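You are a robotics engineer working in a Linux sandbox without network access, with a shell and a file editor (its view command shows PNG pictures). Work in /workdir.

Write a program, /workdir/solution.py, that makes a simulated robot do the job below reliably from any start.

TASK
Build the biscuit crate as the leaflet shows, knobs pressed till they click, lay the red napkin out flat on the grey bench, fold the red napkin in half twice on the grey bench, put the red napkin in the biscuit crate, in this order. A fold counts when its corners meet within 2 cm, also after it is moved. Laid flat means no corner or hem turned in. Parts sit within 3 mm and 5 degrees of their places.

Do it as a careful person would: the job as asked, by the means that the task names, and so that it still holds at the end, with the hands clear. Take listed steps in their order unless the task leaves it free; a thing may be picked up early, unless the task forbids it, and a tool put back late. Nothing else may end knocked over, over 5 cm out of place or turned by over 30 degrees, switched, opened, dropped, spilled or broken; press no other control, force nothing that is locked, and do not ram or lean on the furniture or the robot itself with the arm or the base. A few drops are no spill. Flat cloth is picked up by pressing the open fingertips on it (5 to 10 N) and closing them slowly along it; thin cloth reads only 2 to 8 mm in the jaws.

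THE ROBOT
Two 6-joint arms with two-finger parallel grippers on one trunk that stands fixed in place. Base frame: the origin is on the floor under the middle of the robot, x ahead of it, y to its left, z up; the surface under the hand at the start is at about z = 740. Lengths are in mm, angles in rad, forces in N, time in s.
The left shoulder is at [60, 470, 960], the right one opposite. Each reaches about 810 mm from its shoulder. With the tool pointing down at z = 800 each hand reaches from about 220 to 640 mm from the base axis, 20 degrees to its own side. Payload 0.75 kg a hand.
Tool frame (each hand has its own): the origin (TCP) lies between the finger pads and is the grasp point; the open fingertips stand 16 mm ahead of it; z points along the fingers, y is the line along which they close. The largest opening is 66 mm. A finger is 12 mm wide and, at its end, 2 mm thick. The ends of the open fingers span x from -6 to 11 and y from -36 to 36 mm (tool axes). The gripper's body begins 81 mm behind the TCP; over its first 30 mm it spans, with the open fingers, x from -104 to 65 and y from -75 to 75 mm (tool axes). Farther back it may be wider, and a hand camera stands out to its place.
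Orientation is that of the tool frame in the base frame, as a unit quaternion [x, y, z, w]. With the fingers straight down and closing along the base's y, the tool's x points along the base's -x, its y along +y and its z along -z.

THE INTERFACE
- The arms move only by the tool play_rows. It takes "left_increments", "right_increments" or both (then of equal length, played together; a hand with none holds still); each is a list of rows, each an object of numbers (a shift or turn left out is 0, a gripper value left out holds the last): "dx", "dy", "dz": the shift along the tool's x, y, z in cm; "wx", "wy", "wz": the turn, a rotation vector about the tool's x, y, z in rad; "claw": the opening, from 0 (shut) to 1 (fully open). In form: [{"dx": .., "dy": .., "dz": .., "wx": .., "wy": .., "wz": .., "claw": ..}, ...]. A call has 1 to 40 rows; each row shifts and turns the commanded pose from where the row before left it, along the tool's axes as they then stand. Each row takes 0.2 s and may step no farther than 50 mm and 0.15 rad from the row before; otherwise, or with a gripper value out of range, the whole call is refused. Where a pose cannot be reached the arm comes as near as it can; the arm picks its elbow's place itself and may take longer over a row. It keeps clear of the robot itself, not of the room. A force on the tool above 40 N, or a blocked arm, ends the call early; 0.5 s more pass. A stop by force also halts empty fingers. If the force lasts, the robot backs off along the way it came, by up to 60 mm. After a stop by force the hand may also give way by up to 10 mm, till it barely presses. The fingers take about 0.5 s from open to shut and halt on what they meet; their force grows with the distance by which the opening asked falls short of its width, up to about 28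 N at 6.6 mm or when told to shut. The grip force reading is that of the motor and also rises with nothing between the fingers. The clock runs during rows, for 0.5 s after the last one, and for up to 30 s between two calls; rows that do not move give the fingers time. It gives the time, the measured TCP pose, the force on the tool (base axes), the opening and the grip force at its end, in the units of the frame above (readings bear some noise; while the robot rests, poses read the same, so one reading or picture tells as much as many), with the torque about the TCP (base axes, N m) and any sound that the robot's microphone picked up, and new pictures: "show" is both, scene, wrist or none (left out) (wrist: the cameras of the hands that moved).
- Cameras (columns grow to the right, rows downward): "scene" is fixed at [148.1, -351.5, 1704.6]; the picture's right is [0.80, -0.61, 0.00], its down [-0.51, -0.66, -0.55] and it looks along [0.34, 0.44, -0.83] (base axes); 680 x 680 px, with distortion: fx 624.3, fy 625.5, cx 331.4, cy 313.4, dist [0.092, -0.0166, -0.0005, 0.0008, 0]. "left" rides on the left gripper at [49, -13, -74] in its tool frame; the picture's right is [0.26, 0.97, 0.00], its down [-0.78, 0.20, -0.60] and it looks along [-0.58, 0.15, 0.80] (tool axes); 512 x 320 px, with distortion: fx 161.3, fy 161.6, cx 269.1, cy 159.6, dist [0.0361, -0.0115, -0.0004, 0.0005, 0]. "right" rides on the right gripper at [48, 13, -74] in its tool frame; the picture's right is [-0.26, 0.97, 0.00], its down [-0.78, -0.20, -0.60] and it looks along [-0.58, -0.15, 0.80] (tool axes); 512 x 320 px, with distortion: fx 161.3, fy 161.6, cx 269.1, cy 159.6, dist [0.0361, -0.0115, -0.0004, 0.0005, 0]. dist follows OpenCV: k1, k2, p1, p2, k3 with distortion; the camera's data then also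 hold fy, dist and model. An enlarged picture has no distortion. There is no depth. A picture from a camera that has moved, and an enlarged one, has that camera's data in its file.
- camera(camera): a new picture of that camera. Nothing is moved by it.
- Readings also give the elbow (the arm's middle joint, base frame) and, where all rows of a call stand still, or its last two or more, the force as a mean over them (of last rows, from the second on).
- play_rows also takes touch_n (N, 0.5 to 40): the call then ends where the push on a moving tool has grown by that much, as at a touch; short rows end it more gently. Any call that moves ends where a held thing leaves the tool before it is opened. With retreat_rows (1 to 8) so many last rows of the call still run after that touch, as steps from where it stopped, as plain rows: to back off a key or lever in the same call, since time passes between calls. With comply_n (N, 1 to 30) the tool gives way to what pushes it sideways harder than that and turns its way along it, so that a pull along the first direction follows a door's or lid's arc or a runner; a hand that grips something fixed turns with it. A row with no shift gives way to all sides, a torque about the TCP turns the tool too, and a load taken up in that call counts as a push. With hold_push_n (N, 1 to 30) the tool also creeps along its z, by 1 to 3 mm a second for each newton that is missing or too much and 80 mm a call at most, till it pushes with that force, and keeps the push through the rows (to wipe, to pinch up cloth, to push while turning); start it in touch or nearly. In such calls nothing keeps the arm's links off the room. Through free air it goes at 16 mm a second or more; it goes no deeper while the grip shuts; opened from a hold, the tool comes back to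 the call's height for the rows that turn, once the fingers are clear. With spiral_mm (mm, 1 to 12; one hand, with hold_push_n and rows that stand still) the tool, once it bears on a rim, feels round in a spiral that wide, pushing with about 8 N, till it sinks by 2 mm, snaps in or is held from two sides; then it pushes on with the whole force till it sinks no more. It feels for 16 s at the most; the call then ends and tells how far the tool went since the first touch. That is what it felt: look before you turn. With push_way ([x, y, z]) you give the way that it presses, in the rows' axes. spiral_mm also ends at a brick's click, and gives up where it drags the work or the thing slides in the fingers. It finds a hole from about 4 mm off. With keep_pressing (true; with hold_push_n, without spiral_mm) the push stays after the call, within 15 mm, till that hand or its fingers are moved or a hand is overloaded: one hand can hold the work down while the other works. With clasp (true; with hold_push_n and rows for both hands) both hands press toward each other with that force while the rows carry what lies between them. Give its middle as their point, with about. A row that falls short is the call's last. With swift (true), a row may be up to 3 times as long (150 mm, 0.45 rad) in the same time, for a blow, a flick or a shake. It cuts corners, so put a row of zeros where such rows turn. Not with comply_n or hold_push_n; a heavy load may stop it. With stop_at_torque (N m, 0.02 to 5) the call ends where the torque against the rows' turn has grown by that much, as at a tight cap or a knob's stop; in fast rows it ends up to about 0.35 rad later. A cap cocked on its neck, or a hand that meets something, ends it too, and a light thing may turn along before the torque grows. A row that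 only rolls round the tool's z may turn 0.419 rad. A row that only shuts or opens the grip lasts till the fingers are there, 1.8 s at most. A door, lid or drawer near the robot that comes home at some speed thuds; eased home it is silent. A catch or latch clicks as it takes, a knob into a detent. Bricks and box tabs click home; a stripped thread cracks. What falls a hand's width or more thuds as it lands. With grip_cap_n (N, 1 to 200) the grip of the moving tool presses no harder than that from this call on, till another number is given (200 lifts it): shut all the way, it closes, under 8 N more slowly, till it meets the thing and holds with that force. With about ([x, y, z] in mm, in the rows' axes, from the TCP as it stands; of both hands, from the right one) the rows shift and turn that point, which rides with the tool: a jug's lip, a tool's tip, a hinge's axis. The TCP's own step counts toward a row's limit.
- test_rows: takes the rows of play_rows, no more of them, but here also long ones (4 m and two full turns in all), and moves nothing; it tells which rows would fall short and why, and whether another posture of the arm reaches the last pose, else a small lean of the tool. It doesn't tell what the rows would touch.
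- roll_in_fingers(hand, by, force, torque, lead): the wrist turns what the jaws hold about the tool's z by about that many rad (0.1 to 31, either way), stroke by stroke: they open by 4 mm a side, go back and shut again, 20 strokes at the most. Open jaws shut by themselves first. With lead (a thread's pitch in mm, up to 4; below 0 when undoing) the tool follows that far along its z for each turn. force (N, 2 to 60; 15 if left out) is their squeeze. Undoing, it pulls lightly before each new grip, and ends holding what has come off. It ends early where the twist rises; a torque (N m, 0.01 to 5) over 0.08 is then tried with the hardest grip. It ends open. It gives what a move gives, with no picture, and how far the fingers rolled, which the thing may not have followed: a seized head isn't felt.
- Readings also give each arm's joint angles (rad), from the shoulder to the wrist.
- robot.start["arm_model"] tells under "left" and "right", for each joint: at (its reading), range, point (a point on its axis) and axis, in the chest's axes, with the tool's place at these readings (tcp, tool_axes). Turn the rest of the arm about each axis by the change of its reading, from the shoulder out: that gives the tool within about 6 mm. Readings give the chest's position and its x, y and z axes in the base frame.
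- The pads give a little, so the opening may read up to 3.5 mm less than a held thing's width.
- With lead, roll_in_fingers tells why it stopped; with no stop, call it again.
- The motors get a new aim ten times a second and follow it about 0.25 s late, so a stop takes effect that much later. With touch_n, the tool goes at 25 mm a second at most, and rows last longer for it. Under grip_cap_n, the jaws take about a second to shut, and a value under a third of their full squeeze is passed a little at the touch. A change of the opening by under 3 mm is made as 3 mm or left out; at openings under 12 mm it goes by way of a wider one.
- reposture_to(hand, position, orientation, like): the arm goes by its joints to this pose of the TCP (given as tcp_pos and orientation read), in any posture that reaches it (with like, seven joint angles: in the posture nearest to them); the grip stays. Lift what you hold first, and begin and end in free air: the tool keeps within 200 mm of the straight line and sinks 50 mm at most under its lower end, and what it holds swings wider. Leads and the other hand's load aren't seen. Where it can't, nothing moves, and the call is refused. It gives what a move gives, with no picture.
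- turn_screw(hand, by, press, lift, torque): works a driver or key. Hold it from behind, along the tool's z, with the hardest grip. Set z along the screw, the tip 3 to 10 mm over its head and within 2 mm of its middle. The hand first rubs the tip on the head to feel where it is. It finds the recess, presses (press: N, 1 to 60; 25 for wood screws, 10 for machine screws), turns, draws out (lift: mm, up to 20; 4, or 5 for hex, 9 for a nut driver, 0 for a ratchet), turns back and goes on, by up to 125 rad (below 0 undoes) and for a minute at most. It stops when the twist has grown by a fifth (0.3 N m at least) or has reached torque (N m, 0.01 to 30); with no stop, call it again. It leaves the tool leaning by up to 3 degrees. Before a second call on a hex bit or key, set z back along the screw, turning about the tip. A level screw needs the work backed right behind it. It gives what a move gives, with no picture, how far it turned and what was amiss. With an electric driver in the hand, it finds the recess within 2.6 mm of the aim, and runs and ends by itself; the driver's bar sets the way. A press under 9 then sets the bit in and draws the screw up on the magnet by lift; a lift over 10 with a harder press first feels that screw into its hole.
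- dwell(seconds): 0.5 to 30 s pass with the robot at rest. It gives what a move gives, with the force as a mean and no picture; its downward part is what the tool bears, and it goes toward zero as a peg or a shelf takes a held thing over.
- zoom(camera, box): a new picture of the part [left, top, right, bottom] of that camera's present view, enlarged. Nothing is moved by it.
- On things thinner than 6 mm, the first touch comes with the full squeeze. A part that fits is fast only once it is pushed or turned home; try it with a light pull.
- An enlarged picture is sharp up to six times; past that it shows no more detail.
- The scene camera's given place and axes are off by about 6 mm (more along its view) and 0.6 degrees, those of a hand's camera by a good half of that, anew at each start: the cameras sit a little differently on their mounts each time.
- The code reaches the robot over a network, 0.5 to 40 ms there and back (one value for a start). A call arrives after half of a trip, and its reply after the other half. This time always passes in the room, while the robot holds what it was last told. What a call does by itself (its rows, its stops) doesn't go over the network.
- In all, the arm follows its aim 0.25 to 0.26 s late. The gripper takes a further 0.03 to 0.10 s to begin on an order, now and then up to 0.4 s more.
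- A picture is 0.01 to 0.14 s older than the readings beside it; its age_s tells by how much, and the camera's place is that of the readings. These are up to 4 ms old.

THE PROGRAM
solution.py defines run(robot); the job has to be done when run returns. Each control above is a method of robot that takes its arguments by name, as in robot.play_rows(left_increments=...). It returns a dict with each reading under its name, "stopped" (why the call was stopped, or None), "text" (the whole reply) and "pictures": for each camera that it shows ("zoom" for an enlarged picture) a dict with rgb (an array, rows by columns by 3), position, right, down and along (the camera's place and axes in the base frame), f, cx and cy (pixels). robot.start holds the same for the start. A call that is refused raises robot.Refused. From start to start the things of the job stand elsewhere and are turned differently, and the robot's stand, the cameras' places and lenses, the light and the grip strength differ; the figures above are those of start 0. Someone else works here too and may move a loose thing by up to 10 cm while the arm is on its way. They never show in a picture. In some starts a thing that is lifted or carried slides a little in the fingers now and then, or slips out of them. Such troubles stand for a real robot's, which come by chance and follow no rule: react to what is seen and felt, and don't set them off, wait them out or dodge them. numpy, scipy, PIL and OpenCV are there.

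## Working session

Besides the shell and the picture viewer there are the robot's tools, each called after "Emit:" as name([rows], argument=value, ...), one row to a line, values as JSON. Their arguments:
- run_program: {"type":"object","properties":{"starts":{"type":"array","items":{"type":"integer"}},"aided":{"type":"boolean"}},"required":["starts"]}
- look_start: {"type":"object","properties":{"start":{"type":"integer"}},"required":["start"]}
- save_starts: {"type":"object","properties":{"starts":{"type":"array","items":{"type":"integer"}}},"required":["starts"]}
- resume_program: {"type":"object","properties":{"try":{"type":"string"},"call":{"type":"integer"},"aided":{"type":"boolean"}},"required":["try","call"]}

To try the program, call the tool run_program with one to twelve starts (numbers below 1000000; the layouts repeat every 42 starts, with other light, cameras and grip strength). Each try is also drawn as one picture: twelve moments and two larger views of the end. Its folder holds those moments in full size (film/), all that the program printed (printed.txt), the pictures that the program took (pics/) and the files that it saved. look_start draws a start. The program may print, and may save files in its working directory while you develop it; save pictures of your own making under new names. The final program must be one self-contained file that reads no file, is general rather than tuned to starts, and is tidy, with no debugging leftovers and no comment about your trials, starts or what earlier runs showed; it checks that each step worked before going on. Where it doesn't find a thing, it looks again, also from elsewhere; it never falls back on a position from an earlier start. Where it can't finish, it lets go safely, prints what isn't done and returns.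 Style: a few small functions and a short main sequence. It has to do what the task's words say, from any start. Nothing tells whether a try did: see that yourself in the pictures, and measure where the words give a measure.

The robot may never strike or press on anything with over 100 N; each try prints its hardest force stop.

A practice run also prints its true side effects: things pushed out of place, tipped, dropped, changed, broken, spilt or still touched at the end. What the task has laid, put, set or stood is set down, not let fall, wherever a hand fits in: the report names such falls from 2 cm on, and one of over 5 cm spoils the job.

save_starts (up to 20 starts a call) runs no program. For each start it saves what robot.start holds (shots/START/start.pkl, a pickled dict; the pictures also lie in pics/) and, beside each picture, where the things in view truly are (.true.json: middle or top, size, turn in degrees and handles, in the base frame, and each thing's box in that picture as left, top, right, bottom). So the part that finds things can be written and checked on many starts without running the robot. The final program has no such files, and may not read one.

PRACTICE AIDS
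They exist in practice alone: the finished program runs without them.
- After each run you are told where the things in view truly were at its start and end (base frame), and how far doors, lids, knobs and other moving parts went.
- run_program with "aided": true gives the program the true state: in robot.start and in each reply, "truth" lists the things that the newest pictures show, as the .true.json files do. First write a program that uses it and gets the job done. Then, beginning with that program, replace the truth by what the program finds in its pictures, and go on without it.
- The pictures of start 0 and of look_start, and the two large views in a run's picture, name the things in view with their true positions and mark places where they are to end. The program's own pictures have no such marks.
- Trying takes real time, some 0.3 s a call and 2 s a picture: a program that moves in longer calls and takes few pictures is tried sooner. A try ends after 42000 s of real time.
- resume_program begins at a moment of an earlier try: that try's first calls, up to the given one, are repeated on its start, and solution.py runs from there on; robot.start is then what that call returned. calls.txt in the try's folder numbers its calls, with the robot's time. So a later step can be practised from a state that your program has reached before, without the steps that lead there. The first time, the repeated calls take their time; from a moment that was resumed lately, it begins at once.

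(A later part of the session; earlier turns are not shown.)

View /workdir/tmp/m.jpg

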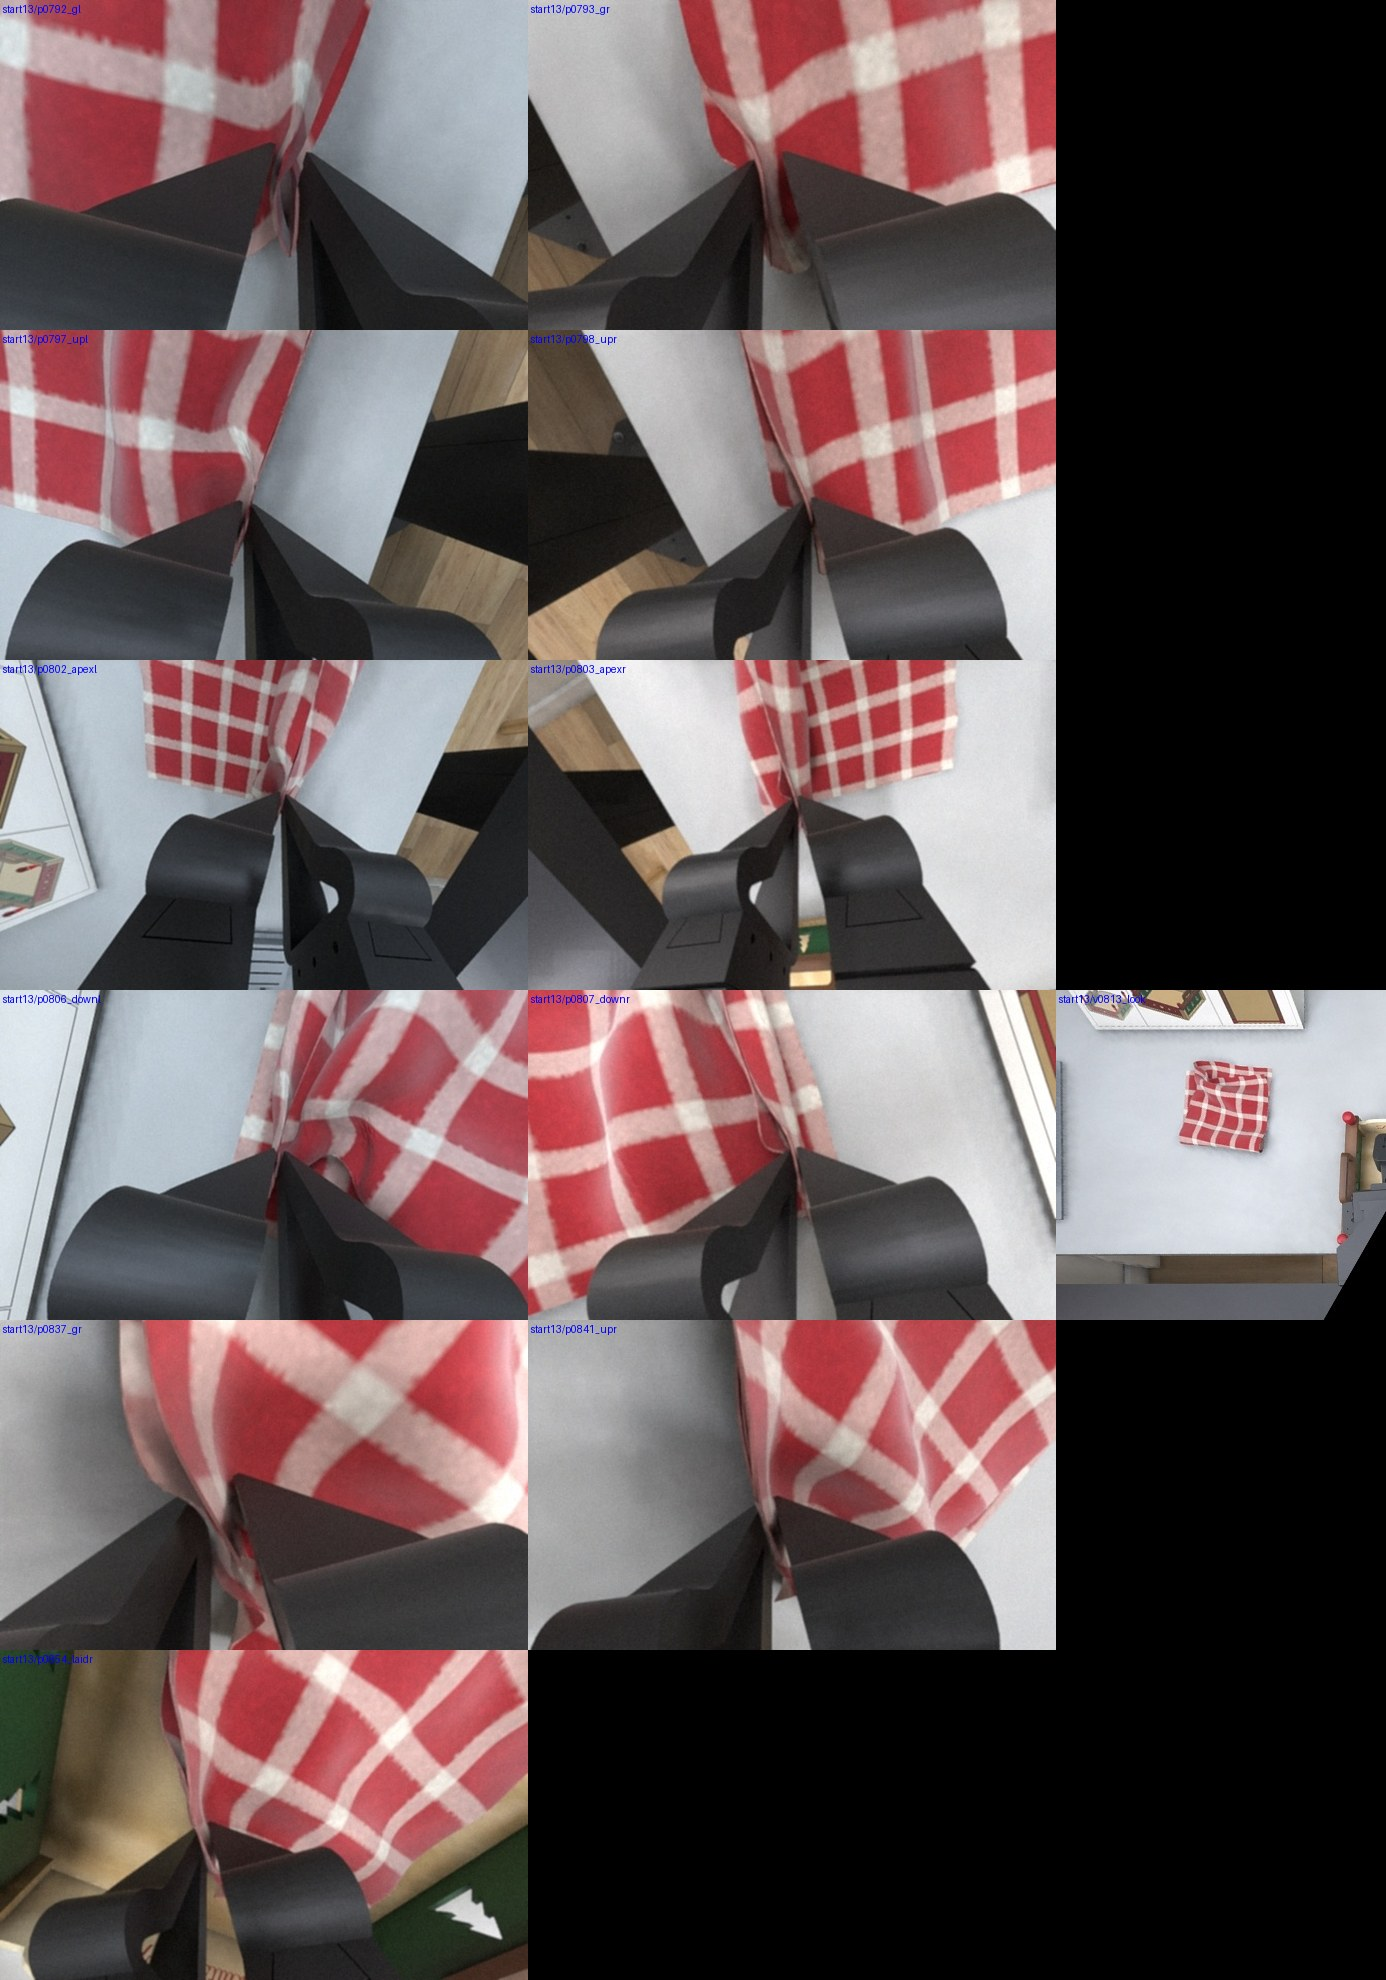

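```bash
cd /workdir && cat lib/g_arm.py lib/h_cell.py
```

```text
# ---------------------------------------------------------------- arms

UPPER, FOREARM, HAND, ELBOW_OFFSET = 305.85, 300.0, 199.8, 0.196
FLANGE = np.array([[0.0, 0, 1], [0, 1, 0], [-1, 0, 0]])
LIMITS = np.array([[-2.9, 2.9], [-1.7, 1.19], [0.5, 2.9], [-2.9, 2.9], [-1.65, 2.05], [-2.9, 2.9]])
SLACK = 10.0
EASY = np.array([0, 0, 0, 0, 1.0, 0])
STIFFNESS = np.array([200, 200, 200, 60, 60, 60]) * 1e3      # N mm / rad
HAND_BOXES = (((-26, 26), (-79, 79), (-98, -70)), ((20, 69), (-35, 35), (-95, -64)),      # the hand's body in tool axes, with a margin
              ((-122, -22), (-28, 28), (-140, -88)), ((-45, 45), (-45, 45), (-250, -98)))
HAND_CORNERS = np.vstack([block(*box) for box in HAND_BOXES])
HAND_BALLS = np.array([[-87, 0, -116, 41], [-2, -26, -75, 62], [-2, 26, -75, 62], [41, 0, -86, 36], [0, 0, -172, 53]])


def links(q):
    """Elbow, wrist and tool pose at the joint angles q, from the shoulder."""
    waist = rotation(q[0] * Z)
    fore = waist @ rotation((q[1] + q[2] - np.pi / 2) * Y) @ rotation(q[3] * X)
    R = fore @ rotation(q[4] * Y) @ rotation(q[5] * X) @ FLANGE
    elbow = UPPER * waist @ [np.sin(q[1] + ELBOW_OFFSET), 0, np.cos(q[1] + ELBOW_OFFSET)]
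    wrist = elbow + FOREARM * fore[:, 0]
    return elbow, wrist, frame(wrist + HAND * R[:, 2], R)


def angles(T, near):
    """Joint angles for a tool pose (from the shoulder), the wrist's as near as can be to `near`."""
    w = T[:3, 3] - HAND * T[:3, 2]
    span = np.linalg.norm(w)
    bend = np.arccos(np.clip((span ** 2 - UPPER ** 2 - FOREARM ** 2) / (2 * UPPER * FOREARM), -1, 1))
    q = [np.arctan2(w[1], w[0]),
         np.arccos(w[2] / span) - np.arctan2(FOREARM * np.sin(bend), UPPER + FOREARM * np.cos(bend)) - ELBOW_OFFSET,
         bend + ELBOW_OFFSET]
    rest = (rotation(q[0] * Z) @ rotation((q[1] + q[2] - np.pi / 2) * Y)).T @ T[:3, :3] @ FLANGE.T
    a, b, c = np.arctan2(rest[1, 0], -rest[2, 0]), np.arccos(np.clip(rest[0, 0], -1, 1)), np.arctan2(rest[0, 1], rest[0, 2])
    wrists = [near[3:] + wrap(np.array(v) - near[3:], 2 * np.pi) for v in ((a, b, c), (a + np.pi, -b, c + np.pi))]
    return np.r_[q, min(wrists, key=lambda v: np.abs(v - near[3:]) @ [1, 1, 0.3])]


def off_trunk(q):
    """How far the hand, as balls (middle and radius), stays from the trunk and from the foot of its arm."""
    x, y, z = apply(links(q)[2], HAND_BALLS[:, :3]).T
    outside = (x - 109, z + 135), (np.hypot(x, y) - 103, z + 81), (np.hypot(x, y) - 74, z + 37)
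    return (np.linalg.norm(np.maximum(outside, 0), axis=1) - HAND_BALLS[:, 3]).min()


def between_hands(A, B):
    """How far two hands, as balls, stay from each other."""
    a, b = (apply(T, HAND_BALLS[:, :3]) for T in (A, B))
    return (np.linalg.norm(a[:, None] - b, axis=-1) - HAND_BALLS[:, 3] - HAND_BALLS[:, 3:]).min()


def lags(q):
    """How far friction and weight hold each joint back while its reading rises, and while it falls."""
    lifting = 0.65 + 0.004 * np.hypot(*links(q)[1][:2])
    return np.radians([[-0.12, 0.25, 0.0, -0.15, -0.25, -0.15], [0.12, lifting, 0.7, 0.15, 0.25, 0.15]])


def line(start, *stops, step=25.0):
    """Poses along straight lines from the start through the stops."""
    path = [start]
    for T in stops:
        A, d = path[-1], gap(path[-1], T)
        n = int(np.ceil(max(np.linalg.norm(d[:3]) / step, np.linalg.norm(d[3:]) / min(0.1, step / 150), 0.5)))
        path += [nudged(A, d * (i + 1) / n) for i in range(n)]
    return path[1:]


def stop_in(reply):
    """Why a call ended early, if it did."""
    return reply["stopped"] or ("out of reach" if "out of reach" in reply["text"] else None)


class Arm:
    """One arm. pose is where the tool truly is, goal where it was last sent, aim what the motors were told for that."""

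    def __init__(self, robot, side):
        self.robot, self.side, self.camera = robot, side, Camera(robot, side)
        self.signs = np.array([-1, 1, 1, -1, 1, -1]) if side == "left" else np.ones(6)
        self.shoulder = np.add(robot.start["chest position"], robot.start["arm_model"][side]["point"][1])
        self.errors = np.zeros(15)       # of the joints' zeros, of the shoulder's place, and of the camera's mount
        self.sightings, self.clicks = [], 0
        self.read(robot.start)
        self.goal, self.q, self.aim, self.way = self.pose, self.joints, self.told(self.joints), np.ones(6)
        self.at, self.trim = self.joints, np.zeros(6)
        self.inner = 1                   # which finger, by the tool's y, is on the side of the cloth that the hand holds
        self.wall = 618.0                # the room's left wall lies beyond this
        self.mount = inv(self.aim) @ self.camera.first.eye

    def read(self, reply):
        get = lambda name: np.array(reply[f"{self.side}_{name}"], float)
        told = frame(get("tcp_pos") - self.shoulder, Rotation.from_quat(get("orientation")).as_matrix())
        self.joints = angles(told, np.delete(get("joint angles"), 2) * self.signs)
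        self.width, self.squeeze = float(get("width")), float(get("grasp_force"))
        self.force = get("wrist_force") #D
        self.stopped, self.clock = stop_in(reply), reply["clock"]
        self.clicks += any(line.startswith("heard") and ("snap" in line or "click" in line) for line in reply["text"].splitlines())

    @property
    def pose(self):
        return self.forward(self.joints, self.errors)

    def bones(self, q):
        """Points along the upper arm, the forearm and the hand."""
        elbow, wrist, tool = links(q)
        return np.linspace([0 * Z, elbow, wrist], [elbow, wrist, tool[:3, 3]], 16, axis=1) + self.shoulder

    def told(self, q):
        return shifted(links(q)[2], self.shoulder)

    def forward(self, q, errors):
        return shifted(links(q + errors[:6])[2], self.shoulder + errors[6:9])

    def posture(self, T, near=EASY, slack=0.0):
        """The joint readings at which the tool truly is at T; None where it is out of reach.
        Plans keep a margin, of which a move may use some (slack, mm) for its corrections."""
        q = angles(shifted(T, -self.shoulder - self.errors[6:9]), near) - self.errors[:6]
        x, y, z = apply(T, HAND_CORNERS).T
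        by_shelf, by_leaflet = (x > 500) & (y < -540 - slack), (y > -190) & (z < 1020) & (x > 655 + slack + 0.45 * (z - BENCH))
        clear = y.max() < self.wall + slack and not np.any(by_shelf | by_leaflet)
        within = np.all(np.abs(q - LIMITS.mean(1)) < np.ptp(LIMITS, axis=1) / 2 + 0.012 * slack)
        return q if clear and within and (x.min() > 220 or off_trunk(q) > 6 - 2 * slack) else None

    def postures(self, path, q, slack=0.0):
        """The joint readings along a path that begins next to q; None where the arm cannot follow it."""
        found = [q]
        for T in path:
            found.append(self.posture(T, found[-1], slack))
            if found[-1] is None or np.abs(found[-1] - found[-2]).max() > 0.6:
                return None
        return found[1:]

    # the camera on the hand

    def joints_of(self, picture):
        return angles(shifted(picture.eye @ inv(self.mount), -self.shoulder), self.joints)

    def eye(self, q, errors=None):
        errors = self.errors if errors is None else errors
        return self.forward(q, errors) @ nudged(self.mount, errors[9:])

    def learn(self, q, eye):
        """Takes in where the camera was found to be at these joint readings, and works out the arm's errors anew."""
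        noise = eye.doubt + np.diag(np.repeat([0.3, 0.001], 3)) ** 2
        self.sightings.append((q, eye.T, np.linalg.cholesky(np.linalg.inv(noise)).T))
        usual = np.r_[np.radians([1, 0.7, 0.7, 3, 3, 3]), 5, 5, 3, 4, 4, 4, np.radians([0.35] * 3)]
        misses = lambda x: np.concatenate([x] + [w @ gap(self.eye(q, x * usual), T) for q, T, w in self.sightings])
        self.errors = least_squares(misses, self.errors / usual, loss="soft_l1", f_scale=3).x * usual

    # moving

    def aim_for(self, q, lead=True):
        """What to tell the motors for these readings."""
        if lead:
            moves = np.abs(q - self.at) > 0.0015
            self.way, self.at = np.where(moves, np.sign(q - self.at), self.way), np.where(moves, q, self.at)
        self.q = q
        return self.told(q - np.where(self.way > 0, *lags(q)) + self.trim)

    def aims(self, path, lead):
        postures = self.postures(path, self.q, SLACK)
        if postures is None:
            raise Failed(f"the {self.side} arm cannot reach {path[-1][:3, 3].round()}")
        return [self.aim] + [self.aim_for(q, lead) for q in postures]

    def took(self, reply, path, aims):
        """Notes a reply. After a stop the aim is about where the tool is."""
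        self.read(reply)
        self.goal, self.aim = path[-1], aims[-1]
        if self.stopped:
            self.goal, self.q, self.aim, self.trim = self.pose, self.joints, self.told(self.joints - lags(self.joints).mean(0)), np.zeros(6)
        self.at = np.where(np.abs(self.joints - self.at) > 0.009, self.joints, self.at)

    def play(self, path, width=None, lead=True, **options):
        return play({self: path}, width, lead, **options)

    def move(self, *stops, step=25.0, rest=0, **options):
        path = line(self.goal, *stops, step=step)
        return self.play(path + path[-1:] * rest, **options)

    def grip(self, width, rows=3, **options):
        self.play([self.goal] * rows, width, **options)

    def settle(self):
        """Reads the arm anew, and from now on allows for what its joints have fallen short by."""
        self.read(self.robot.dwell(seconds=0.5))
        self.trim += 0.5 * np.clip(self.q - self.joints, -0.008, 0.008)

    def relax(self, rows=2):
        """Stops pushing on whatever the tool touches."""
        self.play(line(self.goal, self.pose, step=6) + [self.pose] * rows, lead=False)

    def leaning(self, force):
        """The aim at which the tool, which rests on something, pushes on it with this force."""
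        slopes = np.array([gap(links(self.q)[2], links(self.q + 1e-4 * d)[2])[:3] / 1e-4 for d in np.eye(6)])
        self.trim = slopes @ force / STIFFNESS
        return self.aim_for(self.q, False)

    def lean_on(self, force):
        aims = [self.aim] + line(self.aim, self.leaning(force), step=2.5)
        return send({self: [self.goal]}, {self: aims + aims[-1:]})

    def rise(self, height, step=25.0):
        """Goes straight up as far as the arm can, and the rest of the way by raising its upper arm."""
        path = [self.goal] + line(self.goal, shifted(self.goal, max(height - self.goal[2, 3], 0) * Z), step=step)
        while len(path) > 1 and self.postures(path, self.q, SLACK) is None:
            path.pop()
        q = (self.postures(path, self.q, SLACK) or [self.q])[-1]
        while path[-1][2, 3] < height - 3 and q[1] > LIMITS[1, 0]:
            q = q - [0, step / 600, 0, 0, 0, 0]
            path.append(self.forward(q, self.errors))
        self.play(path[1:] or path)

    def off_wall(self, T, q):
        """A pose next to T with room for the hand to turn, and its posture; None if T has that room."""
        short = max(T[1, 3], (T[:3, 3] - HAND * T[:3, 2])[1]) + 135 - self.wall
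        postures = self.postures(line(T, shifted(T, -short * Y)), q) if short > 0 else None
        return postures and (shifted(T, -short * Y), postures[-1])

    def swing(self, T, q=None):
        """Goes to T by the joints, through free air."""
        q = self.posture(T) if q is None else q
        if q is None:
            raise Failed(f"the {self.side} arm cannot reach {T[:3, 3].round()}")
        leaving, coming = self.off_wall(self.goal, self.q), self.off_wall(T, q)
        if leaving:
            self.move(leaving[0])
        self.reposture(*(coming or (T, q)))
        if coming:
            self.move(T)

    def raised(self, q):
        """The present posture and another, with the upper arm raised so far that no part of the hand dips on the way between them."""
        ends = np.array([self.q, q])
        tips = np.array([apply(self.told(end), TIP * Z)[2] for end in ends])
        floor = min(*tips, BENCH + 165) - 18
        for _ in range(10):
            lowest = min(apply(self.told(between), np.vstack([HAND_CORNERS, TIP * Z]))[:, 2].min() for between in np.linspace(*ends, 9))
            higher = ends - np.outer(tips < floor + 90, [0, 0.025, 0, 0, 0, 0])
            if lowest > floor or any(self.posture(self.forward(end, self.errors), end, SLACK) is None for end in higher):
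                break
            ends = higher
        return ends

    def reposture(self, T, q):
        """One move by the joints. Where the robot finds no way at once, the wrist is turned high over the bench."""
        first, last = self.raised(q)
        if (first - self.q).any() or (last - q).any(): log('   raised', self.side, 100 * (self.q - first)[1], 100 * (q - last)[1]) #D
        high = lambda posture: np.r_[0.6 * self.signs[0], -0.1, 1.9, posture[3:]]
        self.by_rows(first)
        if not (self.by_joints(last) or self.by_joints(high(first)) and self.by_rows(high(last)) and self.by_joints(last)):
            raise Failed(f"the {self.side} arm finds no way to {T[:3, 3].round()}")
        if not self.stopped:
            self.by_rows(q)

    def by_rows(self, q):
        count = int(np.ceil(np.abs(q - self.q) @ [20, 20, 15, 6, 9, 4]))
        return not count or self.play([self.forward(between, self.errors) for between in np.linspace(self.q, q, count + 1)[1:]])

    def by_joints(self, q):
        before, self.trim = (self.q, self.at, self.way), np.zeros(6)
        T, aim = self.forward(q, self.errors), self.aim_for(q)
        try:
            self.took(self.robot.reposture_to(
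                hand=self.side, position=aim[:3, 3].tolist(), orientation=Rotation.from_matrix(aim[:3, :3]).as_quat().tolist(),
                like=np.insert(q * self.signs, 2, 0).tolist()), [T], [aim])
        except self.robot.Refused as reason:
            log('   REFUSED swing', self.side, self.joints, q, str(reason)[:90])
            self.q, self.at, self.way = before
            return False
        return True


def play(paths, width=None, lead=True, **options):
    """Plays a path for one arm, or equally long ones for both. True if it ran to its end."""
    return send(paths, {arm: arm.aims(path, lead) for arm, path in paths.items()}, width, **options)


def send(paths, aims, width=None, jaws=None, **options):
    count = len(next(iter(aims.values()))) - 1
    rows = {arm: [] for arm in paths}
    for i, opening in enumerate(np.broadcast_to(width, count)):
        steps = {arm: gap(poses[i], poses[i + 1]) for arm, poses in aims.items()}
        parts = int(max(max(np.linalg.norm(d[:3]) / 48, np.linalg.norm(d[3:]) / 0.145) for d in steps.values())) + 1
        for (arm, d), k in itertools.product(steps.items(), range(parts)):
            axes = nudged(aims[arm][i], d * k / parts)[:3, :3]
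            row = dict(zip(("dx", "dy", "dz", "wx", "wy", "wz"), (np.r_[d[:3] @ axes / 10, d[3:] @ axes] / parts).round(7).tolist()))
            rows[arm].append(row if opening is None or jaws is not None and arm not in jaws else dict(row, claw=float(opening) / OPENING))
    first = next(iter(paths))
    for i in range(0, len(rows[first]), 40):
        reply = first.robot.play_rows(**{arm.side + "_increments": rows[arm][i:i + 40] for arm in paths}, **options)
        if stop_in(reply):
            break
    for arm, path in paths.items():
        arm.took(reply, path, aims[arm])
    return not stop_in(reply)


# ---------------------------------------------------------------- looking

CLOSE = (3, 1.5, 0.8, 0.6)               # how far (mm) the rounds of a fit look for an edge
NEAR = (8, 5) + CLOSE
FAR = (30, 20, 12) + NEAR
PATIENCE = 7000.0                        # seconds after which nothing is begun anew


class Cell:
    """The robot, and what is known of the things on the bench."""

    def __init__(self, robot):
        self.robot = robot
        self.arms = self.left, self.right = Arm(robot, "left"), Arm(robot, "right")
        self.scene = Camera(robot, "scene")
        self.scene_eye = self.scene.first.eye
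        self.things, self.base, self.rack = [], None, None
        self.watcher = self.right        # the arm whose camera is on the crate
        self.chance = np.random.default_rng(0)     # varies the way of a renewed attempt
        self.missed = []                 # places where the napkin has just not been got hold of
        self.layings = 0                 # how often in a row the open napkin has been laid out anew
        self.unpressed = None            # a knob that is on its peg but not yet pressed home
        self.built = {}                  # the parts on the base, each with its place in the base's frame

    def has_time(self):
        return max(arm.clock for arm in self.arms) < PATIENCE

    def other(self, arm):
        return self.left if arm is self.right else self.right

    def place_crate(self, T):
        self.base.T = T
        for part, place in self.built.items():
            part.T = T @ place

    def views(self, regions, arms=(), scene=True, trust=1.0):
        """Enlarged pictures of each region (a set of points), each with a Guess of its camera."""
        views = []
        if scene:
            eye = Guess(self.scene_eye, None, 0.3 * trust, 0.02 * trust)
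            views += [(self.scene.shoot(self.scene.box_round(points, eye.T)), eye) for points in regions]
        for arm in arms:
            pictures = [arm.camera.shoot(arm.camera.box_round(points, arm.eye(arm.joints))) for points in regions]
            eye = Guess(arm.eye(arm.joints_of(pictures[len(pictures) // 2])), None, trust, 0.15 * trust)
            views += [(picture, eye) for picture in pictures]
        return views

    def fit(self, views, things, reaches=NEAR):
        fit(views, things, [t for t in self.things if t not in things], reaches)


def aimed(arm, target, distance, bearing, elevation, roll=0.0, off=25.0):
    """The tool pose from which the hand's camera sees the target clear of the fingers."""
    sight = -(np.cos(np.radians(elevation)) * level(bearing) + np.sin(np.radians(elevation)) * Z)
    right = unit(np.cross(Z, sight))
    axes = np.column_stack([right, np.cross(sight, right), sight]) @ turn(Z, roll) @ turn(X, -off)
    return frame(target - distance * sight, axes) @ inv(arm.mount)


def park(*arms):
    for arm in arms:
        T = frame([250, 470 if arm.side == "left" else -450, 1020], pointing_down())
        if not np.allclose(arm.goal, T):
            arm.swing(T)


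def clear_view(cell, middle):
    """Takes the hands to where they hide least of a place from the scene camera."""
    arm, eye = cell.right, cell.scene_eye[:3, 3]
    sights = unit(np.r_[middle[:2], BENCH] + block(*[np.linspace(-210, 210, 11)] * 2, [0]) - eye)

    def hidden(T):
        body = arm.bones(arm.posture(T)).reshape(-1, 3) - eye
        return np.mean(np.linalg.norm(np.cross(sights[:, None], body), axis=-1).min(1) < 65)

    park(*cell.arms)
    rest = min(arm.goal, frame([230, -620, 950], pointing_down(-40)), frame([760, -450, 930], pointing_down(0, 50)), key=hidden)
    if rest is not arm.goal:
        arm.swing(rest)


def calibrate(cell, arm, base):
    """Finds the errors of an arm's readings by looking at the crate's base from several sides."""
    side = 1 if arm.side == "left" else -1
    for distance, turned, elevation, roll in ((300, 0, 55, 0), (260, 35, 65, 50), (300, -30, 45, -40), (240, 20, 80, -50),
                                              (360, 30, 40, 10), (260, -15, 60, 60), (330, 0, 70, 0)):
        target = base.T[:3, 3] + 30 * Z
        T = aimed(arm, target, distance, heading(arm.shoulder - target) + side * turned, elevation, side * roll)
        if arm.posture(T) is None:
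            continue
        arm.swing(T)
        arm.grip(OPENING, 1)
        base.expect(base.T)
        picture = arm.camera.shoot()
        eye = Guess(arm.eye(arm.joints_of(picture)), None, 10, 4)
        cell.fit([(picture, eye)], [base], (30,) + FAR)
        pictures = [arm.camera.shoot(arm.camera.box_round(apply(base.T, block(xs, ys, [0, 80])), eye.T, 0))
                    for xs in ((-140, -40), (40, 140)) for ys in ((-140, -40), (40, 140))]
        cell.fit([(picture, eye) for picture in pictures], [base], CLOSE)
        log('cal', arm.side, base.matched, base.seen, gap(eye.prior, eye.T)[:3], np.degrees(gap(eye.prior, eye.T)[3:]))
        if base.share > 0.45:
            arm.learn(arm.joints_of(pictures[2]), eye)
    log('errors', np.degrees(arm.errors[:6]), arm.errors[6:12])
```

```bash
cd /workdir && cat lib/a_geom.py lib/c_eye.py; cat lk.py; ls shots | tr '\n' ' '; python3 - <<'E'
import json,glob
f=sorted(glob.glob('shots/13/pics/*scene*.true.json')+glob.glob('shots/13/*.true.json'))[0]
d=json.load(open(f)); 
for t in (d if isinstance(d,list) else d.get('things',d)): print(str(t)[:260])
E
```

```text
import contextlib
import itertools

import cv2
import numpy as np
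from scipy import ndimage
from scipy.linalg import block_diag
from scipy.optimize import least_squares
from scipy.spatial import ConvexHull
from scipy.spatial.transform import Rotation

BENCH = 740.0          # height of the bench top
TIP = 16.0             # the fingertips stand this far ahead of the TCP
OPENING = 66.0
X, Y, Z = np.eye(3)


class Failed(Exception):
    """A step did not work."""


# ---------------------------------------------------------------- geometry

def unit(v):
    v = np.asarray(v, float)
    return v / (np.linalg.norm(v, axis=-1, keepdims=True) + 1e-12)


def rotation(vector):
    return cv2.Rodrigues(np.asarray(vector, float))[0]


def turn(axis, degrees):
    return rotation(unit(axis) * np.radians(degrees))


def frame(p=(0, 0, 0), R=None):
    T = np.eye(4)
    T[:3, 3] = p
    if R is not None:
        T[:3, :3] = R
    return T


def inv(T):
    return frame(-T[:3, :3].T @ T[:3, 3], T[:3, :3].T)


def apply(T, points):
    return np.asarray(points, float) @ T[:3, :3].T + T[:3, 3]


def shifted(T, by):
    return frame(T[:3, 3] + by, T[:3, :3])


def nudged(T, step):
    """T shifted by step[:3] and turned about its own origin by step[3:], both in base axes."""
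    return frame(T[:3, 3] + step[:3], rotation(step[3:]) @ T[:3, :3])


def gap(A, B):
    """The step with which nudged() takes A to B."""
    return np.r_[B[:3, 3] - A[:3, 3], Rotation.from_matrix(B[:3, :3] @ A[:3, :3].T).as_rotvec()]


def heading(v):
    return float(np.degrees(np.arctan2(v[1], v[0])))


def wrap(degrees, period=360.0):
    return (degrees + period / 2) % period - period / 2


def level(degrees):
    return turn(Z, degrees)[:, 0]


def pointing_down(yaw=0.0, lean=0.0, toward=0.0):
    """Tool axes with the fingers down, turned by yaw, then leaning so that they point toward a heading."""
    return turn(np.cross(level(toward), Z), lean) @ turn(Z, yaw) @ np.diag([-1.0, 1.0, -1.0])


# ---------------------------------------------------------------- cameras

def ramp(values, low, high):
    return np.clip((values - low) / (high - low), 0, 1)


class Picture:
    """A picture and the pose of its camera (eye: x to the right, y down, z along the view)."""

    def __init__(self, data, white=(1.0, 1.0, 1.0)):
        self.rgb = np.asarray(data["rgb"])
        self.white = white #D
        self.f, self.centre = float(data["f"]), np.array([data["cx"], data["cy"]], float)
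        axes = np.column_stack([data["right"], data["down"], data["along"]])
        self.eye = frame(data["position"], Rotation.from_matrix(axes).as_matrix())
        self.size = np.array(self.rgb.shape[1::-1])
        self.smooth = cv2.GaussianBlur(self.rgb.astype(np.float32), (0, 0), 0.8)
        logs = np.log(self.smooth / np.float32(white) + 4)
        self.redness, self.warmth = logs[..., 0] - logs[..., 1], logs[..., 0] - logs[..., 2]
        self.known = {}

    def likeness(self, colour):
        """For each pixel, from 0 to 1, how much it looks like a part of this colour."""
        if colour not in self.known:
            red, warm, light = self.redness, self.warmth, self.smooth.max(2)
            self.known[colour] = {
                "red": lambda: ramp(red, 0.35, 0.6) * ramp(warm - red, 0.35, 0.2),
                "pink": lambda: ramp(red, 0.06, 0.14) * ramp(warm - red, 0.3, 0.2),
                "green": lambda: ramp(-red, 0.12, 0.3),
                "wood": lambda: ramp(warm, 0.12, 0.28) * ramp(red, 0.45, 0.33) * ramp(red, -0.05, 0.0),
                "cream": lambda: ramp(warm, 0.04, 0.12) * ramp(warm, 0.5, 0.32) * ramp(red, 0.17, 0.09) * ramp(red, -0.1, -0.04),
                "brown": lambda: ramp(red, 0.17, 0.28) * ramp(red, 0.75, 0.6) * ramp(warm - red, 0.03, 0.1),
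                "robot": lambda: ramp(light, 70, 45) * ramp(np.abs(warm) + np.abs(red), 0.3, 0.15),
            }[colour]().astype(np.float32)
        return self.known[colour]

    def project(self, points, eye):
        local = apply(inv(eye), points)
        return self.centre + self.f * local[..., :2] / np.maximum(local[..., 2:], 1.0)

    def rays(self, pixels, eye):
        flat = (np.asarray(pixels, float) - self.centre) / self.f
        return unit(np.concatenate([flat, np.ones_like(flat[..., :1])], -1)) @ eye[:3, :3].T

    def on_level(self, pixels, eye, height):
        """Where the rays through the pixels meet a level plane."""
        rays = self.rays(pixels, eye)
        return eye[:3, 3] + rays * ((height - eye[2, 3]) / np.minimum(rays[..., 2:], -1e-3))

    def bench_colour(self):
        """The colour cast: the commonest hue on the grey bench."""
        grid = np.mgrid[:self.size[0]:4, :self.size[1]:4].reshape(2, -1).T
        colours = self.smooth[grid[:, 1], grid[:, 0]]
        on_bench = np.all(np.abs(self.on_level(grid, self.eye, BENCH)[:, :2] - [620, 50]) < [360, 520], axis=1)
        casts = (colours / (colours[:, 1:2] + 1))[on_bench & (colours.min(1) > 60) & (colours.max(1) < 250)]
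        alike = np.abs(casts[::7, None] - casts).max(2) < 0.04
        return np.median(casts[alike[alike.sum(1).argmax()]], axis=0)


class Camera:
    """One of the three cameras; it takes enlarged pictures, which have no distortion."""

    def __init__(self, robot, name):
        data = robot.start["pictures"][name]
        self.robot, self.name, self.dist = robot, name, data.get("dist", [0, 0])
        self.first = Picture(data)
        self.white = self.first.bench_colour()

    def shoot(self, box=None):
        box = (0, 0, *self.first.size) if box is None else box
        return Picture(self.robot.zoom(camera=self.name, box=[int(v) for v in box])["pictures"]["zoom"], self.white)

    def box_round(self, points, eye, margin=0.15):
        """The box in the camera's view, of the view's own shape, that holds the points."""
        local, size = apply(inv(eye), points), self.first.size
        flat = local[:, :2] / np.maximum(local[:, 2:], 1.0)
        r2 = np.minimum((flat ** 2).sum(1, keepdims=True), 4)
        pixels = self.first.centre + self.first.f * flat * (1 + self.dist[0] * r2 + self.dist[1] * r2 ** 2)
        pixels = np.clip(pixels, 0, size)
        half = np.clip((np.ptp(pixels, axis=0) / size).max() * (1 + 2 * margin), 1 / 6.5, 1) * size / 2
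        middle = np.clip((pixels.min(0) + pixels.max(0)) / 2, half, size - half)
        return np.r_[middle - half, middle + half].round()
exec(open('fake.py').read())
def load_look(f, floor=0):
    d = pickle.load(open(f,'rb')); e = d['eye']
    pic = Picture(dict(rgb=d['rgb'], f=d['f'], cx=d['centre'][0], cy=d['centre'][1], right=e[:3,0], down=e[:3,1], along=e[:3,2], position=e[:3,3]), d['white'])
    return Look([], pic, e, floor), d
def top(look, middle, h, n=600, marks=(), floor=0):
    xs = middle[0] + np.linspace(h, -h, n); ys = middle[1] + np.linspace(h, -h, n)
    Pp = np.stack(np.broadcast_arrays(xs[:, None], ys[None, :], 741.+floor), -1)
    im = cv2.remap(look.picture.rgb, (look.picture.project(Pp, look.eye) - 0.5).astype(np.float32), None, cv2.INTER_LINEAR)
    px = lambda p: (int((middle[1] + h - p[1]) * (n - 1) / (2 * h)), int((middle[0] + h - p[0]) * (n - 1) / (2 * h)))
    for pts, col in marks:
        for p in pts: cv2.circle(im, px(p), 3, col, -1 if len(pts) < 70 else 1)
    return im[..., ::-1].copy()
0 1 10 11 12 13 14 15 16 17 18 19 2 20 21 22 23 24 25 26 27 28 29 3 30 31 32 33 34 35 36 37 38 39 4 40 41 42 43 44 5 6 7 8 9 {'name': 'crate base', 'centre': [464.0, 87.0, 779.0], 'size': [252.0, 252.0, 78.0], 'yaw': -101.0, 'tilt': 0, 'foot_top_z': [740.0, 818.0], 'box': [202, 277, 416, 472]}
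{'name': 'green fir side', 'centre': [499.0, 437.0, 773.0], 'size': [218.0, 6.0, 50.0], 'yaw': 0.0, 'tilt': 0, 'foot_top_z': [748.0, 798.0], 'box': [164, 185, 282, 250]}
{'name': 'red star side', 'centre': [499.0, 402.0, 773.0], 'size': [218.0, 6.0, 50.0], 'yaw': 0.0, 'tilt': 0, 'foot_top_z': [748.0, 798.0], 'box': [172, 197, 292, 262]}
{'name': 'cream arched side', 'centre': [499.0, 367.0, 784.0], 'size': [218.0, 6.0, 72.0], 'yaw': 0.0, 'tilt': 0, 'foot_top_z': [748.0, 820.0], 'box': [181, 210, 301, 276]}
{'name': 'green fir side', 'centre': [500.0, 332.0, 773.0], 'size': [218.0, 6.0, 50.0], 'yaw': 0.0, 'tilt': 0, 'foot_top_z': [748.0, 798.0], 'box': [191, 223, 312, 290]}
{'name': 'handle rail', 'centre': [499.0, 518.0, 781.0], 'size': [252.0, 22.0, 42.0], 'yaw': 0.0, 'tilt': 0, 'foot_top_z': [760.0, 802.0], 'box': [136, 165, 271, 226]}
{'name': 'handle rail', 'centre': [499.0, 475.0, 781.0], 'size': [252.0, 22.0, 42.0], 'yaw': 0.0, 'tilt': 0, 'foot_top_z': [760.0, 802.0], 'box': [146, 179, 282, 242]}
{'name': 'red corner knob', 'centre': [296.0, 506.0, 751.0], 'size': [22.0, 22.0, 28.0], 'yaw': -63.0, 'tilt': 82, 'foot_top_z': [736.0, 766.0], 'box': [92, 240, 111, 253]}
{'name': 'red corner knob', 'centre': [282.0, 429.0, 751.0], 'size': [22.0, 22.0, 28.0], 'yaw': -5.0, 'tilt': 82, 'foot_top_z': [736.0, 766.0], 'box': [102, 269, 119, 287]}
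{'name': 'red corner knob', 'centre': [377.0, 285.0, 751.0], 'size': [22.0, 22.0, 28.0], 'yaw': -68.0, 'tilt': 82, 'foot_top_z': [734.0, 768.0], 'box': [191, 305, 208, 323]}
{'name': 'red corner knob', 'centre': [286.0, 331.0, 751.0], 'size': [22.0, 22.0, 28.0], 'yaw': 159.0, 'tilt': 81, 'foot_top_z': [733.0, 768.0], 'box': [127, 308, 142, 328]}
{'name': 'red napkin', 'centre': [483.0, -229.0, 757.0], 'corners': [[393.0, -285.0, 749.0], [572.0, -304.0, 741.0], [598.0, -208.0, 741.0], [464.0, -126.0, 741.0]], 'top_z': 796.0, 'own_corners': [[441.0, -255.0, 740.0], [388.0, -229.0, 757.0], [434.0, -199.0
{'name': 'grey bench', 'top': [645.0, 30.0, 740.0], 'size': [1204.0, 780.0], 'yaw': 90.0}
{'name': 'biscuit crate', 'top': [464.0, 87.0, 749.0], 'size': [208.0, 208.0], 'yaw': -101.0}
{'name': 'crate parts board', 'centre': [474.0, 422.0, 750.0], 'size': [225.0, 320.0, 20.0], 'yaw': -90.0, 'tilt': 0, 'foot_top_z': [740.0, 760.0], 'box': [105, 173, 331, 323]}
```

```bash
cd /workdir && python3 - <<'E'
import json,glob
for s in range(0,45,2):
    f=sorted(glob.glob(f'shots/{s}/pics/*scene*.true.json')+glob.glob(f'shots/{s}/*.true.json'))[0]
    d=json.load(open(f))
    print(s,[ (t['top'],t['size'],t['yaw']) for t in (d if isinstance(d,list) else d.get('things',d)) if t['name']=='grey bench'])
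E
grep -n "def hand_points" -A16 lib/*.py; grep -n "def swing_over" -A14 lib/*.py;  grep -n "def column" -A14 lib/*.py; grep -n "def strain" -A6 lib/*.py; grep -n "def relief" -A16 lib/*.py; cat t31.py | head -60; ls runs/135_start13/film
```

```text
0 [([645.0, 30.0, 740.0], [1204.0, 780.0], 90.0)]
2 [([645.0, 30.0, 740.0], [1204.0, 780.0], 90.0)]
4 [([645.0, 30.0, 740.0], [1204.0, 780.0], 90.0)]
6 [([645.0, 30.0, 740.0], [1204.0, 780.0], 90.0)]
8 [([645.0, 30.0, 740.0], [1204.0, 780.0], 90.0)]
10 [([645.0, 30.0, 740.0], [1204.0, 780.0], 90.0)]
12 [([645.0, 30.0, 740.0], [1204.0, 780.0], 90.0)]
14 [([645.0, 30.0, 740.0], [1204.0, 780.0], 90.0)]
16 [([645.0, 30.0, 740.0], [1204.0, 780.0], 90.0)]
18 [([645.0, 30.0, 740.0], [1204.0, 780.0], 90.0)]
20 [([645.0, 30.0, 740.0], [1204.0, 780.0], 90.0)]
22 [([645.0, 30.0, 740.0], [1204.0, 780.0], 90.0)]
24 [([645.0, 30.0, 740.0], [1204.0, 780.0], 90.0)]
26 [([645.0, 30.0, 740.0], [1204.0, 780.0], 90.0)]
28 [([645.0, 30.0, 740.0], [1204.0, 780.0], 90.0)]
30 [([645.0, 30.0, 740.0], [1204.0, 780.0], 90.0)]
32 [([645.0, 80.0, 740.0], [1204.0, 780.0], 90.0)]
34 [([645.0, 30.0, 740.0], [1204.0, 780.0], 90.0)]
36 [([645.0, 30.0, 740.0], [1204.0, 780.0], 90.0)]
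38 [([645.0, 30.0, 740.0], [1204.0, 780.0], 90.0)]
40 [([645.0, 30.0, 740.0], [1204.0, 780.0], 90.0)]
42 [([645.0, 30.0, 740.0], [1204.0, 780.0], 90.0)]
44 [([645.0, 30.0, 740.0], [1204.0, 780.0], 90.0)]
lib/k_knobs.py:9:def hand_points(opening):
lib/k_knobs.py-10-    """Points all over the hand, in tool axes."""
lib/k_knobs.py-11-    points = [block(*[np.linspace(a, b, (b - a) // 9 + 2) for a, b in box]) for box in HAND_BOXES]
lib/k_knobs.py-12-    for z in np.r_[17:-10:-3, -10:-70:-8]:
lib/k_knobs.py-13-        back, front, thick = (np.interp(z, [-45, -25, 0, 17], v) for v in ([-28, -20, -9, -1.5], [30, 24, 15, 9], [27, 22, 10, 2]))
lib/k_knobs.py-14-        ys = opening / 2 + np.linspace(0, thick, 4)
lib/k_knobs.py-15-        points.append(block(np.linspace(back, front, 6), np.r_[ys, -ys], [z]))
lib/k_knobs.py-16-    return np.vstack(points)
lib/k_knobs.py-17-
lib/k_knobs.py-18-
lib/k_knobs.py-19-def relief(things):
lib/k_knobs.py-20-    """A function that tells how far points stay above the bench and the things on it."""
lib/k_knobs.py-21-    heights = np.full((1800, 1200), BENCH, np.float32)
lib/k_knobs.py-22-    for points in sorted((apply(t.T, v) for t in things for v in t.shape.vertices), key=lambda p: p[:, 2].max()):
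lib/k_knobs.py-23-        cv2.fillConvexPoly(heights, cv2.convexHull((points[:, :2] + [0, 900]).round().astype(np.int32)), points[:, 2].max())
lib/k_knobs.py-24-    heights = cv2.dilate(heights, np.ones((3, 3)))
lib/k_knobs.py-25-    return lambda p: (p[:, 2] - heights[(p[:, 1] + 900).astype(int), p[:, 0].astype(int).clip(0)]).min()
lib/j_crate.py:23:def swing_over(arm, T, top):
lib/j_crate.py-24-    cost, q = column(arm, T, top)
lib/j_crate.py-25-    if q is None:
lib/j_crate.py-26-        raise Failed(f"the {arm.side} arm cannot reach {T[:3, 3].round()}")
lib/j_crate.py-27-    arm.swing(shifted(T, (top - T[2, 3]) * Z), q)
lib/j_crate.py-28-
lib/j_crate.py-29-
lib/j_crate.py-30-def grip_height(part):
lib/j_crate.py-31-    return 32.0 if part.shape is RAIL else part.shape.corners[:, 2].max() - 14
lib/j_crate.py-32-
lib/j_crate.py-33-
lib/j_crate.py-34-def wall_holds(part):
lib/j_crate.py-35-    """The ways to hold a side or a rail in its middle, leaning along it, each with a cost."""
lib/j_crate.py-36-    return [((lean / 18) ** 2, frame(grip_height(part) * Z, turn(Y, lean) @ pointing_down(flip)) @ frame(-3 * X))
lib/j_crate.py-37-            for flip in (0, 180) for lean in range(-40, 41, 5)]
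lib/j_crate.py:16:def column(arm, T, top):
lib/j_crate.py-17-    """The strain of going straight down to T from the height top, and the posture up there."""
lib/j_crate.py-18-    start = arm.posture(T)
lib/j_crate.py-19-    postures = None if start is None else arm.postures(line(T, shifted(T, (top - T[2, 3]) * Z), step=45), start)
lib/j_crate.py-20-    return (np.inf, None) if postures is None else (max(map(strain, [start] + postures)), postures[-1])
lib/j_crate.py-21-
lib/j_crate.py-22-
lib/j_crate.py-23-def swing_over(arm, T, top):
lib/j_crate.py-24-    cost, q = column(arm, T, top)
lib/j_crate.py-25-    if q is None:
lib/j_crate.py-26-        raise Failed(f"the {arm.side} arm cannot reach {T[:3, 3].round()}")
lib/j_crate.py-27-    arm.swing(shifted(T, (top - T[2, 3]) * Z), q)
lib/j_crate.py-28-
lib/j_crate.py-29-
lib/j_crate.py-30-def grip_height(part):
lib/j_crate.py:9:def strain(q):
lib/j_crate.py-10-    """How awkward a posture is: near a joint's end, with the elbow stretched, or with the wrist straight."""
lib/j_crate.py-11-    room = np.minimum(q - LIMITS[:, 0], LIMITS[:, 1] - q)
lib/j_crate.py-12-    straight = np.interp(abs(q[4]), [0, 0.25, 0.5], [20, 1.5, 0])
lib/j_crate.py-13-    return 10 * np.maximum(0.25 - room, 0).sum() + 3 * max(1.0 - q[2], 0) + straight + 0.5 * (q[4] < 0) + 0.1 * abs(q[5])
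lib/j_crate.py-14-
lib/j_crate.py-15-
lib/k_knobs.py:19:def relief(things):
lib/k_knobs.py-20-    """A function that tells how far points stay above the bench and the things on it."""
lib/k_knobs.py-21-    heights = np.full((1800, 1200), BENCH, np.float32)
lib/k_knobs.py-22-    for points in sorted((apply(t.T, v) for t in things for v in t.shape.vertices), key=lambda p: p[:, 2].max()):
lib/k_knobs.py-23-        cv2.fillConvexPoly(heights, cv2.convexHull((points[:, :2] + [0, 900]).round().astype(np.int32)), points[:, 2].max())
lib/k_knobs.py-24-    heights = cv2.dilate(heights, np.ones((3, 3)))
lib/k_knobs.py-25-    return lambda p: (p[:, 2] - heights[(p[:, 1] + 900).astype(int), p[:, 0].astype(int).clip(0)]).min()
lib/k_knobs.py-26-
lib/k_knobs.py-27-
lib/k_knobs.py-28-def knob_at(head, tilt, toward):
lib/k_knobs.py-29-    """The pose of a knob with its head at a point, tipped by tilt toward a heading."""
lib/k_knobs.py-30-    return frame(head, turn(Z, toward) @ turn(Y, tilt)) @ frame(-BULB)
lib/k_knobs.py-31-
lib/k_knobs.py-32-
lib/k_knobs.py-33-def tilt_of(T):
lib/k_knobs.py-34-    return np.degrees(np.arccos(np.clip(T[2, 2], -1, 1)))
lib/k_knobs.py-35-
exec(open('mock.py').read())
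import glob, traceback
def tryit(name, f):
    c=fresh()
    t=c.robot.t
    try: r=f(c); print('OK', name, round(c.robot.t-t), r if not isinstance(r,np.ndarray) else '')
    except Exception as e: print('FAIL', name, repr(e)); traceback.print_exc(limit=-3) if not isinstance(e,Failed) else None
D=np.array([[-1,-1,0],[1,-1,0],[1,1,0],[-1,1,0]])
def sq(dx=0,dy=0,a=0,sx=SIDE,sy=SIDE): return MIDDLE+[dx,dy,0]+(D*[sx/2,sy/2,0])@turn(Z,a).T
class FL:
    dye=np.zeros(MAP.shape[:2]); free=dye; area=1e6
    def __init__(s,hem): s.hem=hem
    def edge(s,p,i): return p
    def box(s): return s.hem
log=lambda *a: print('    ',*a) if 'raised' in str(a[0]) and VERB else None
VERB=0
look_with=lambda cell,arm,middle,half,floor=0: FL(sq(378-450,-402,0,166,166))
00_0s.png
01_46s.png
02_132s.png
03_204s.png
04_314s.png
05_603s.png
06_746s.png
07_944s.png
08_999s.png
09_1067s.png
10_1128s.png
11_1178s.png
```

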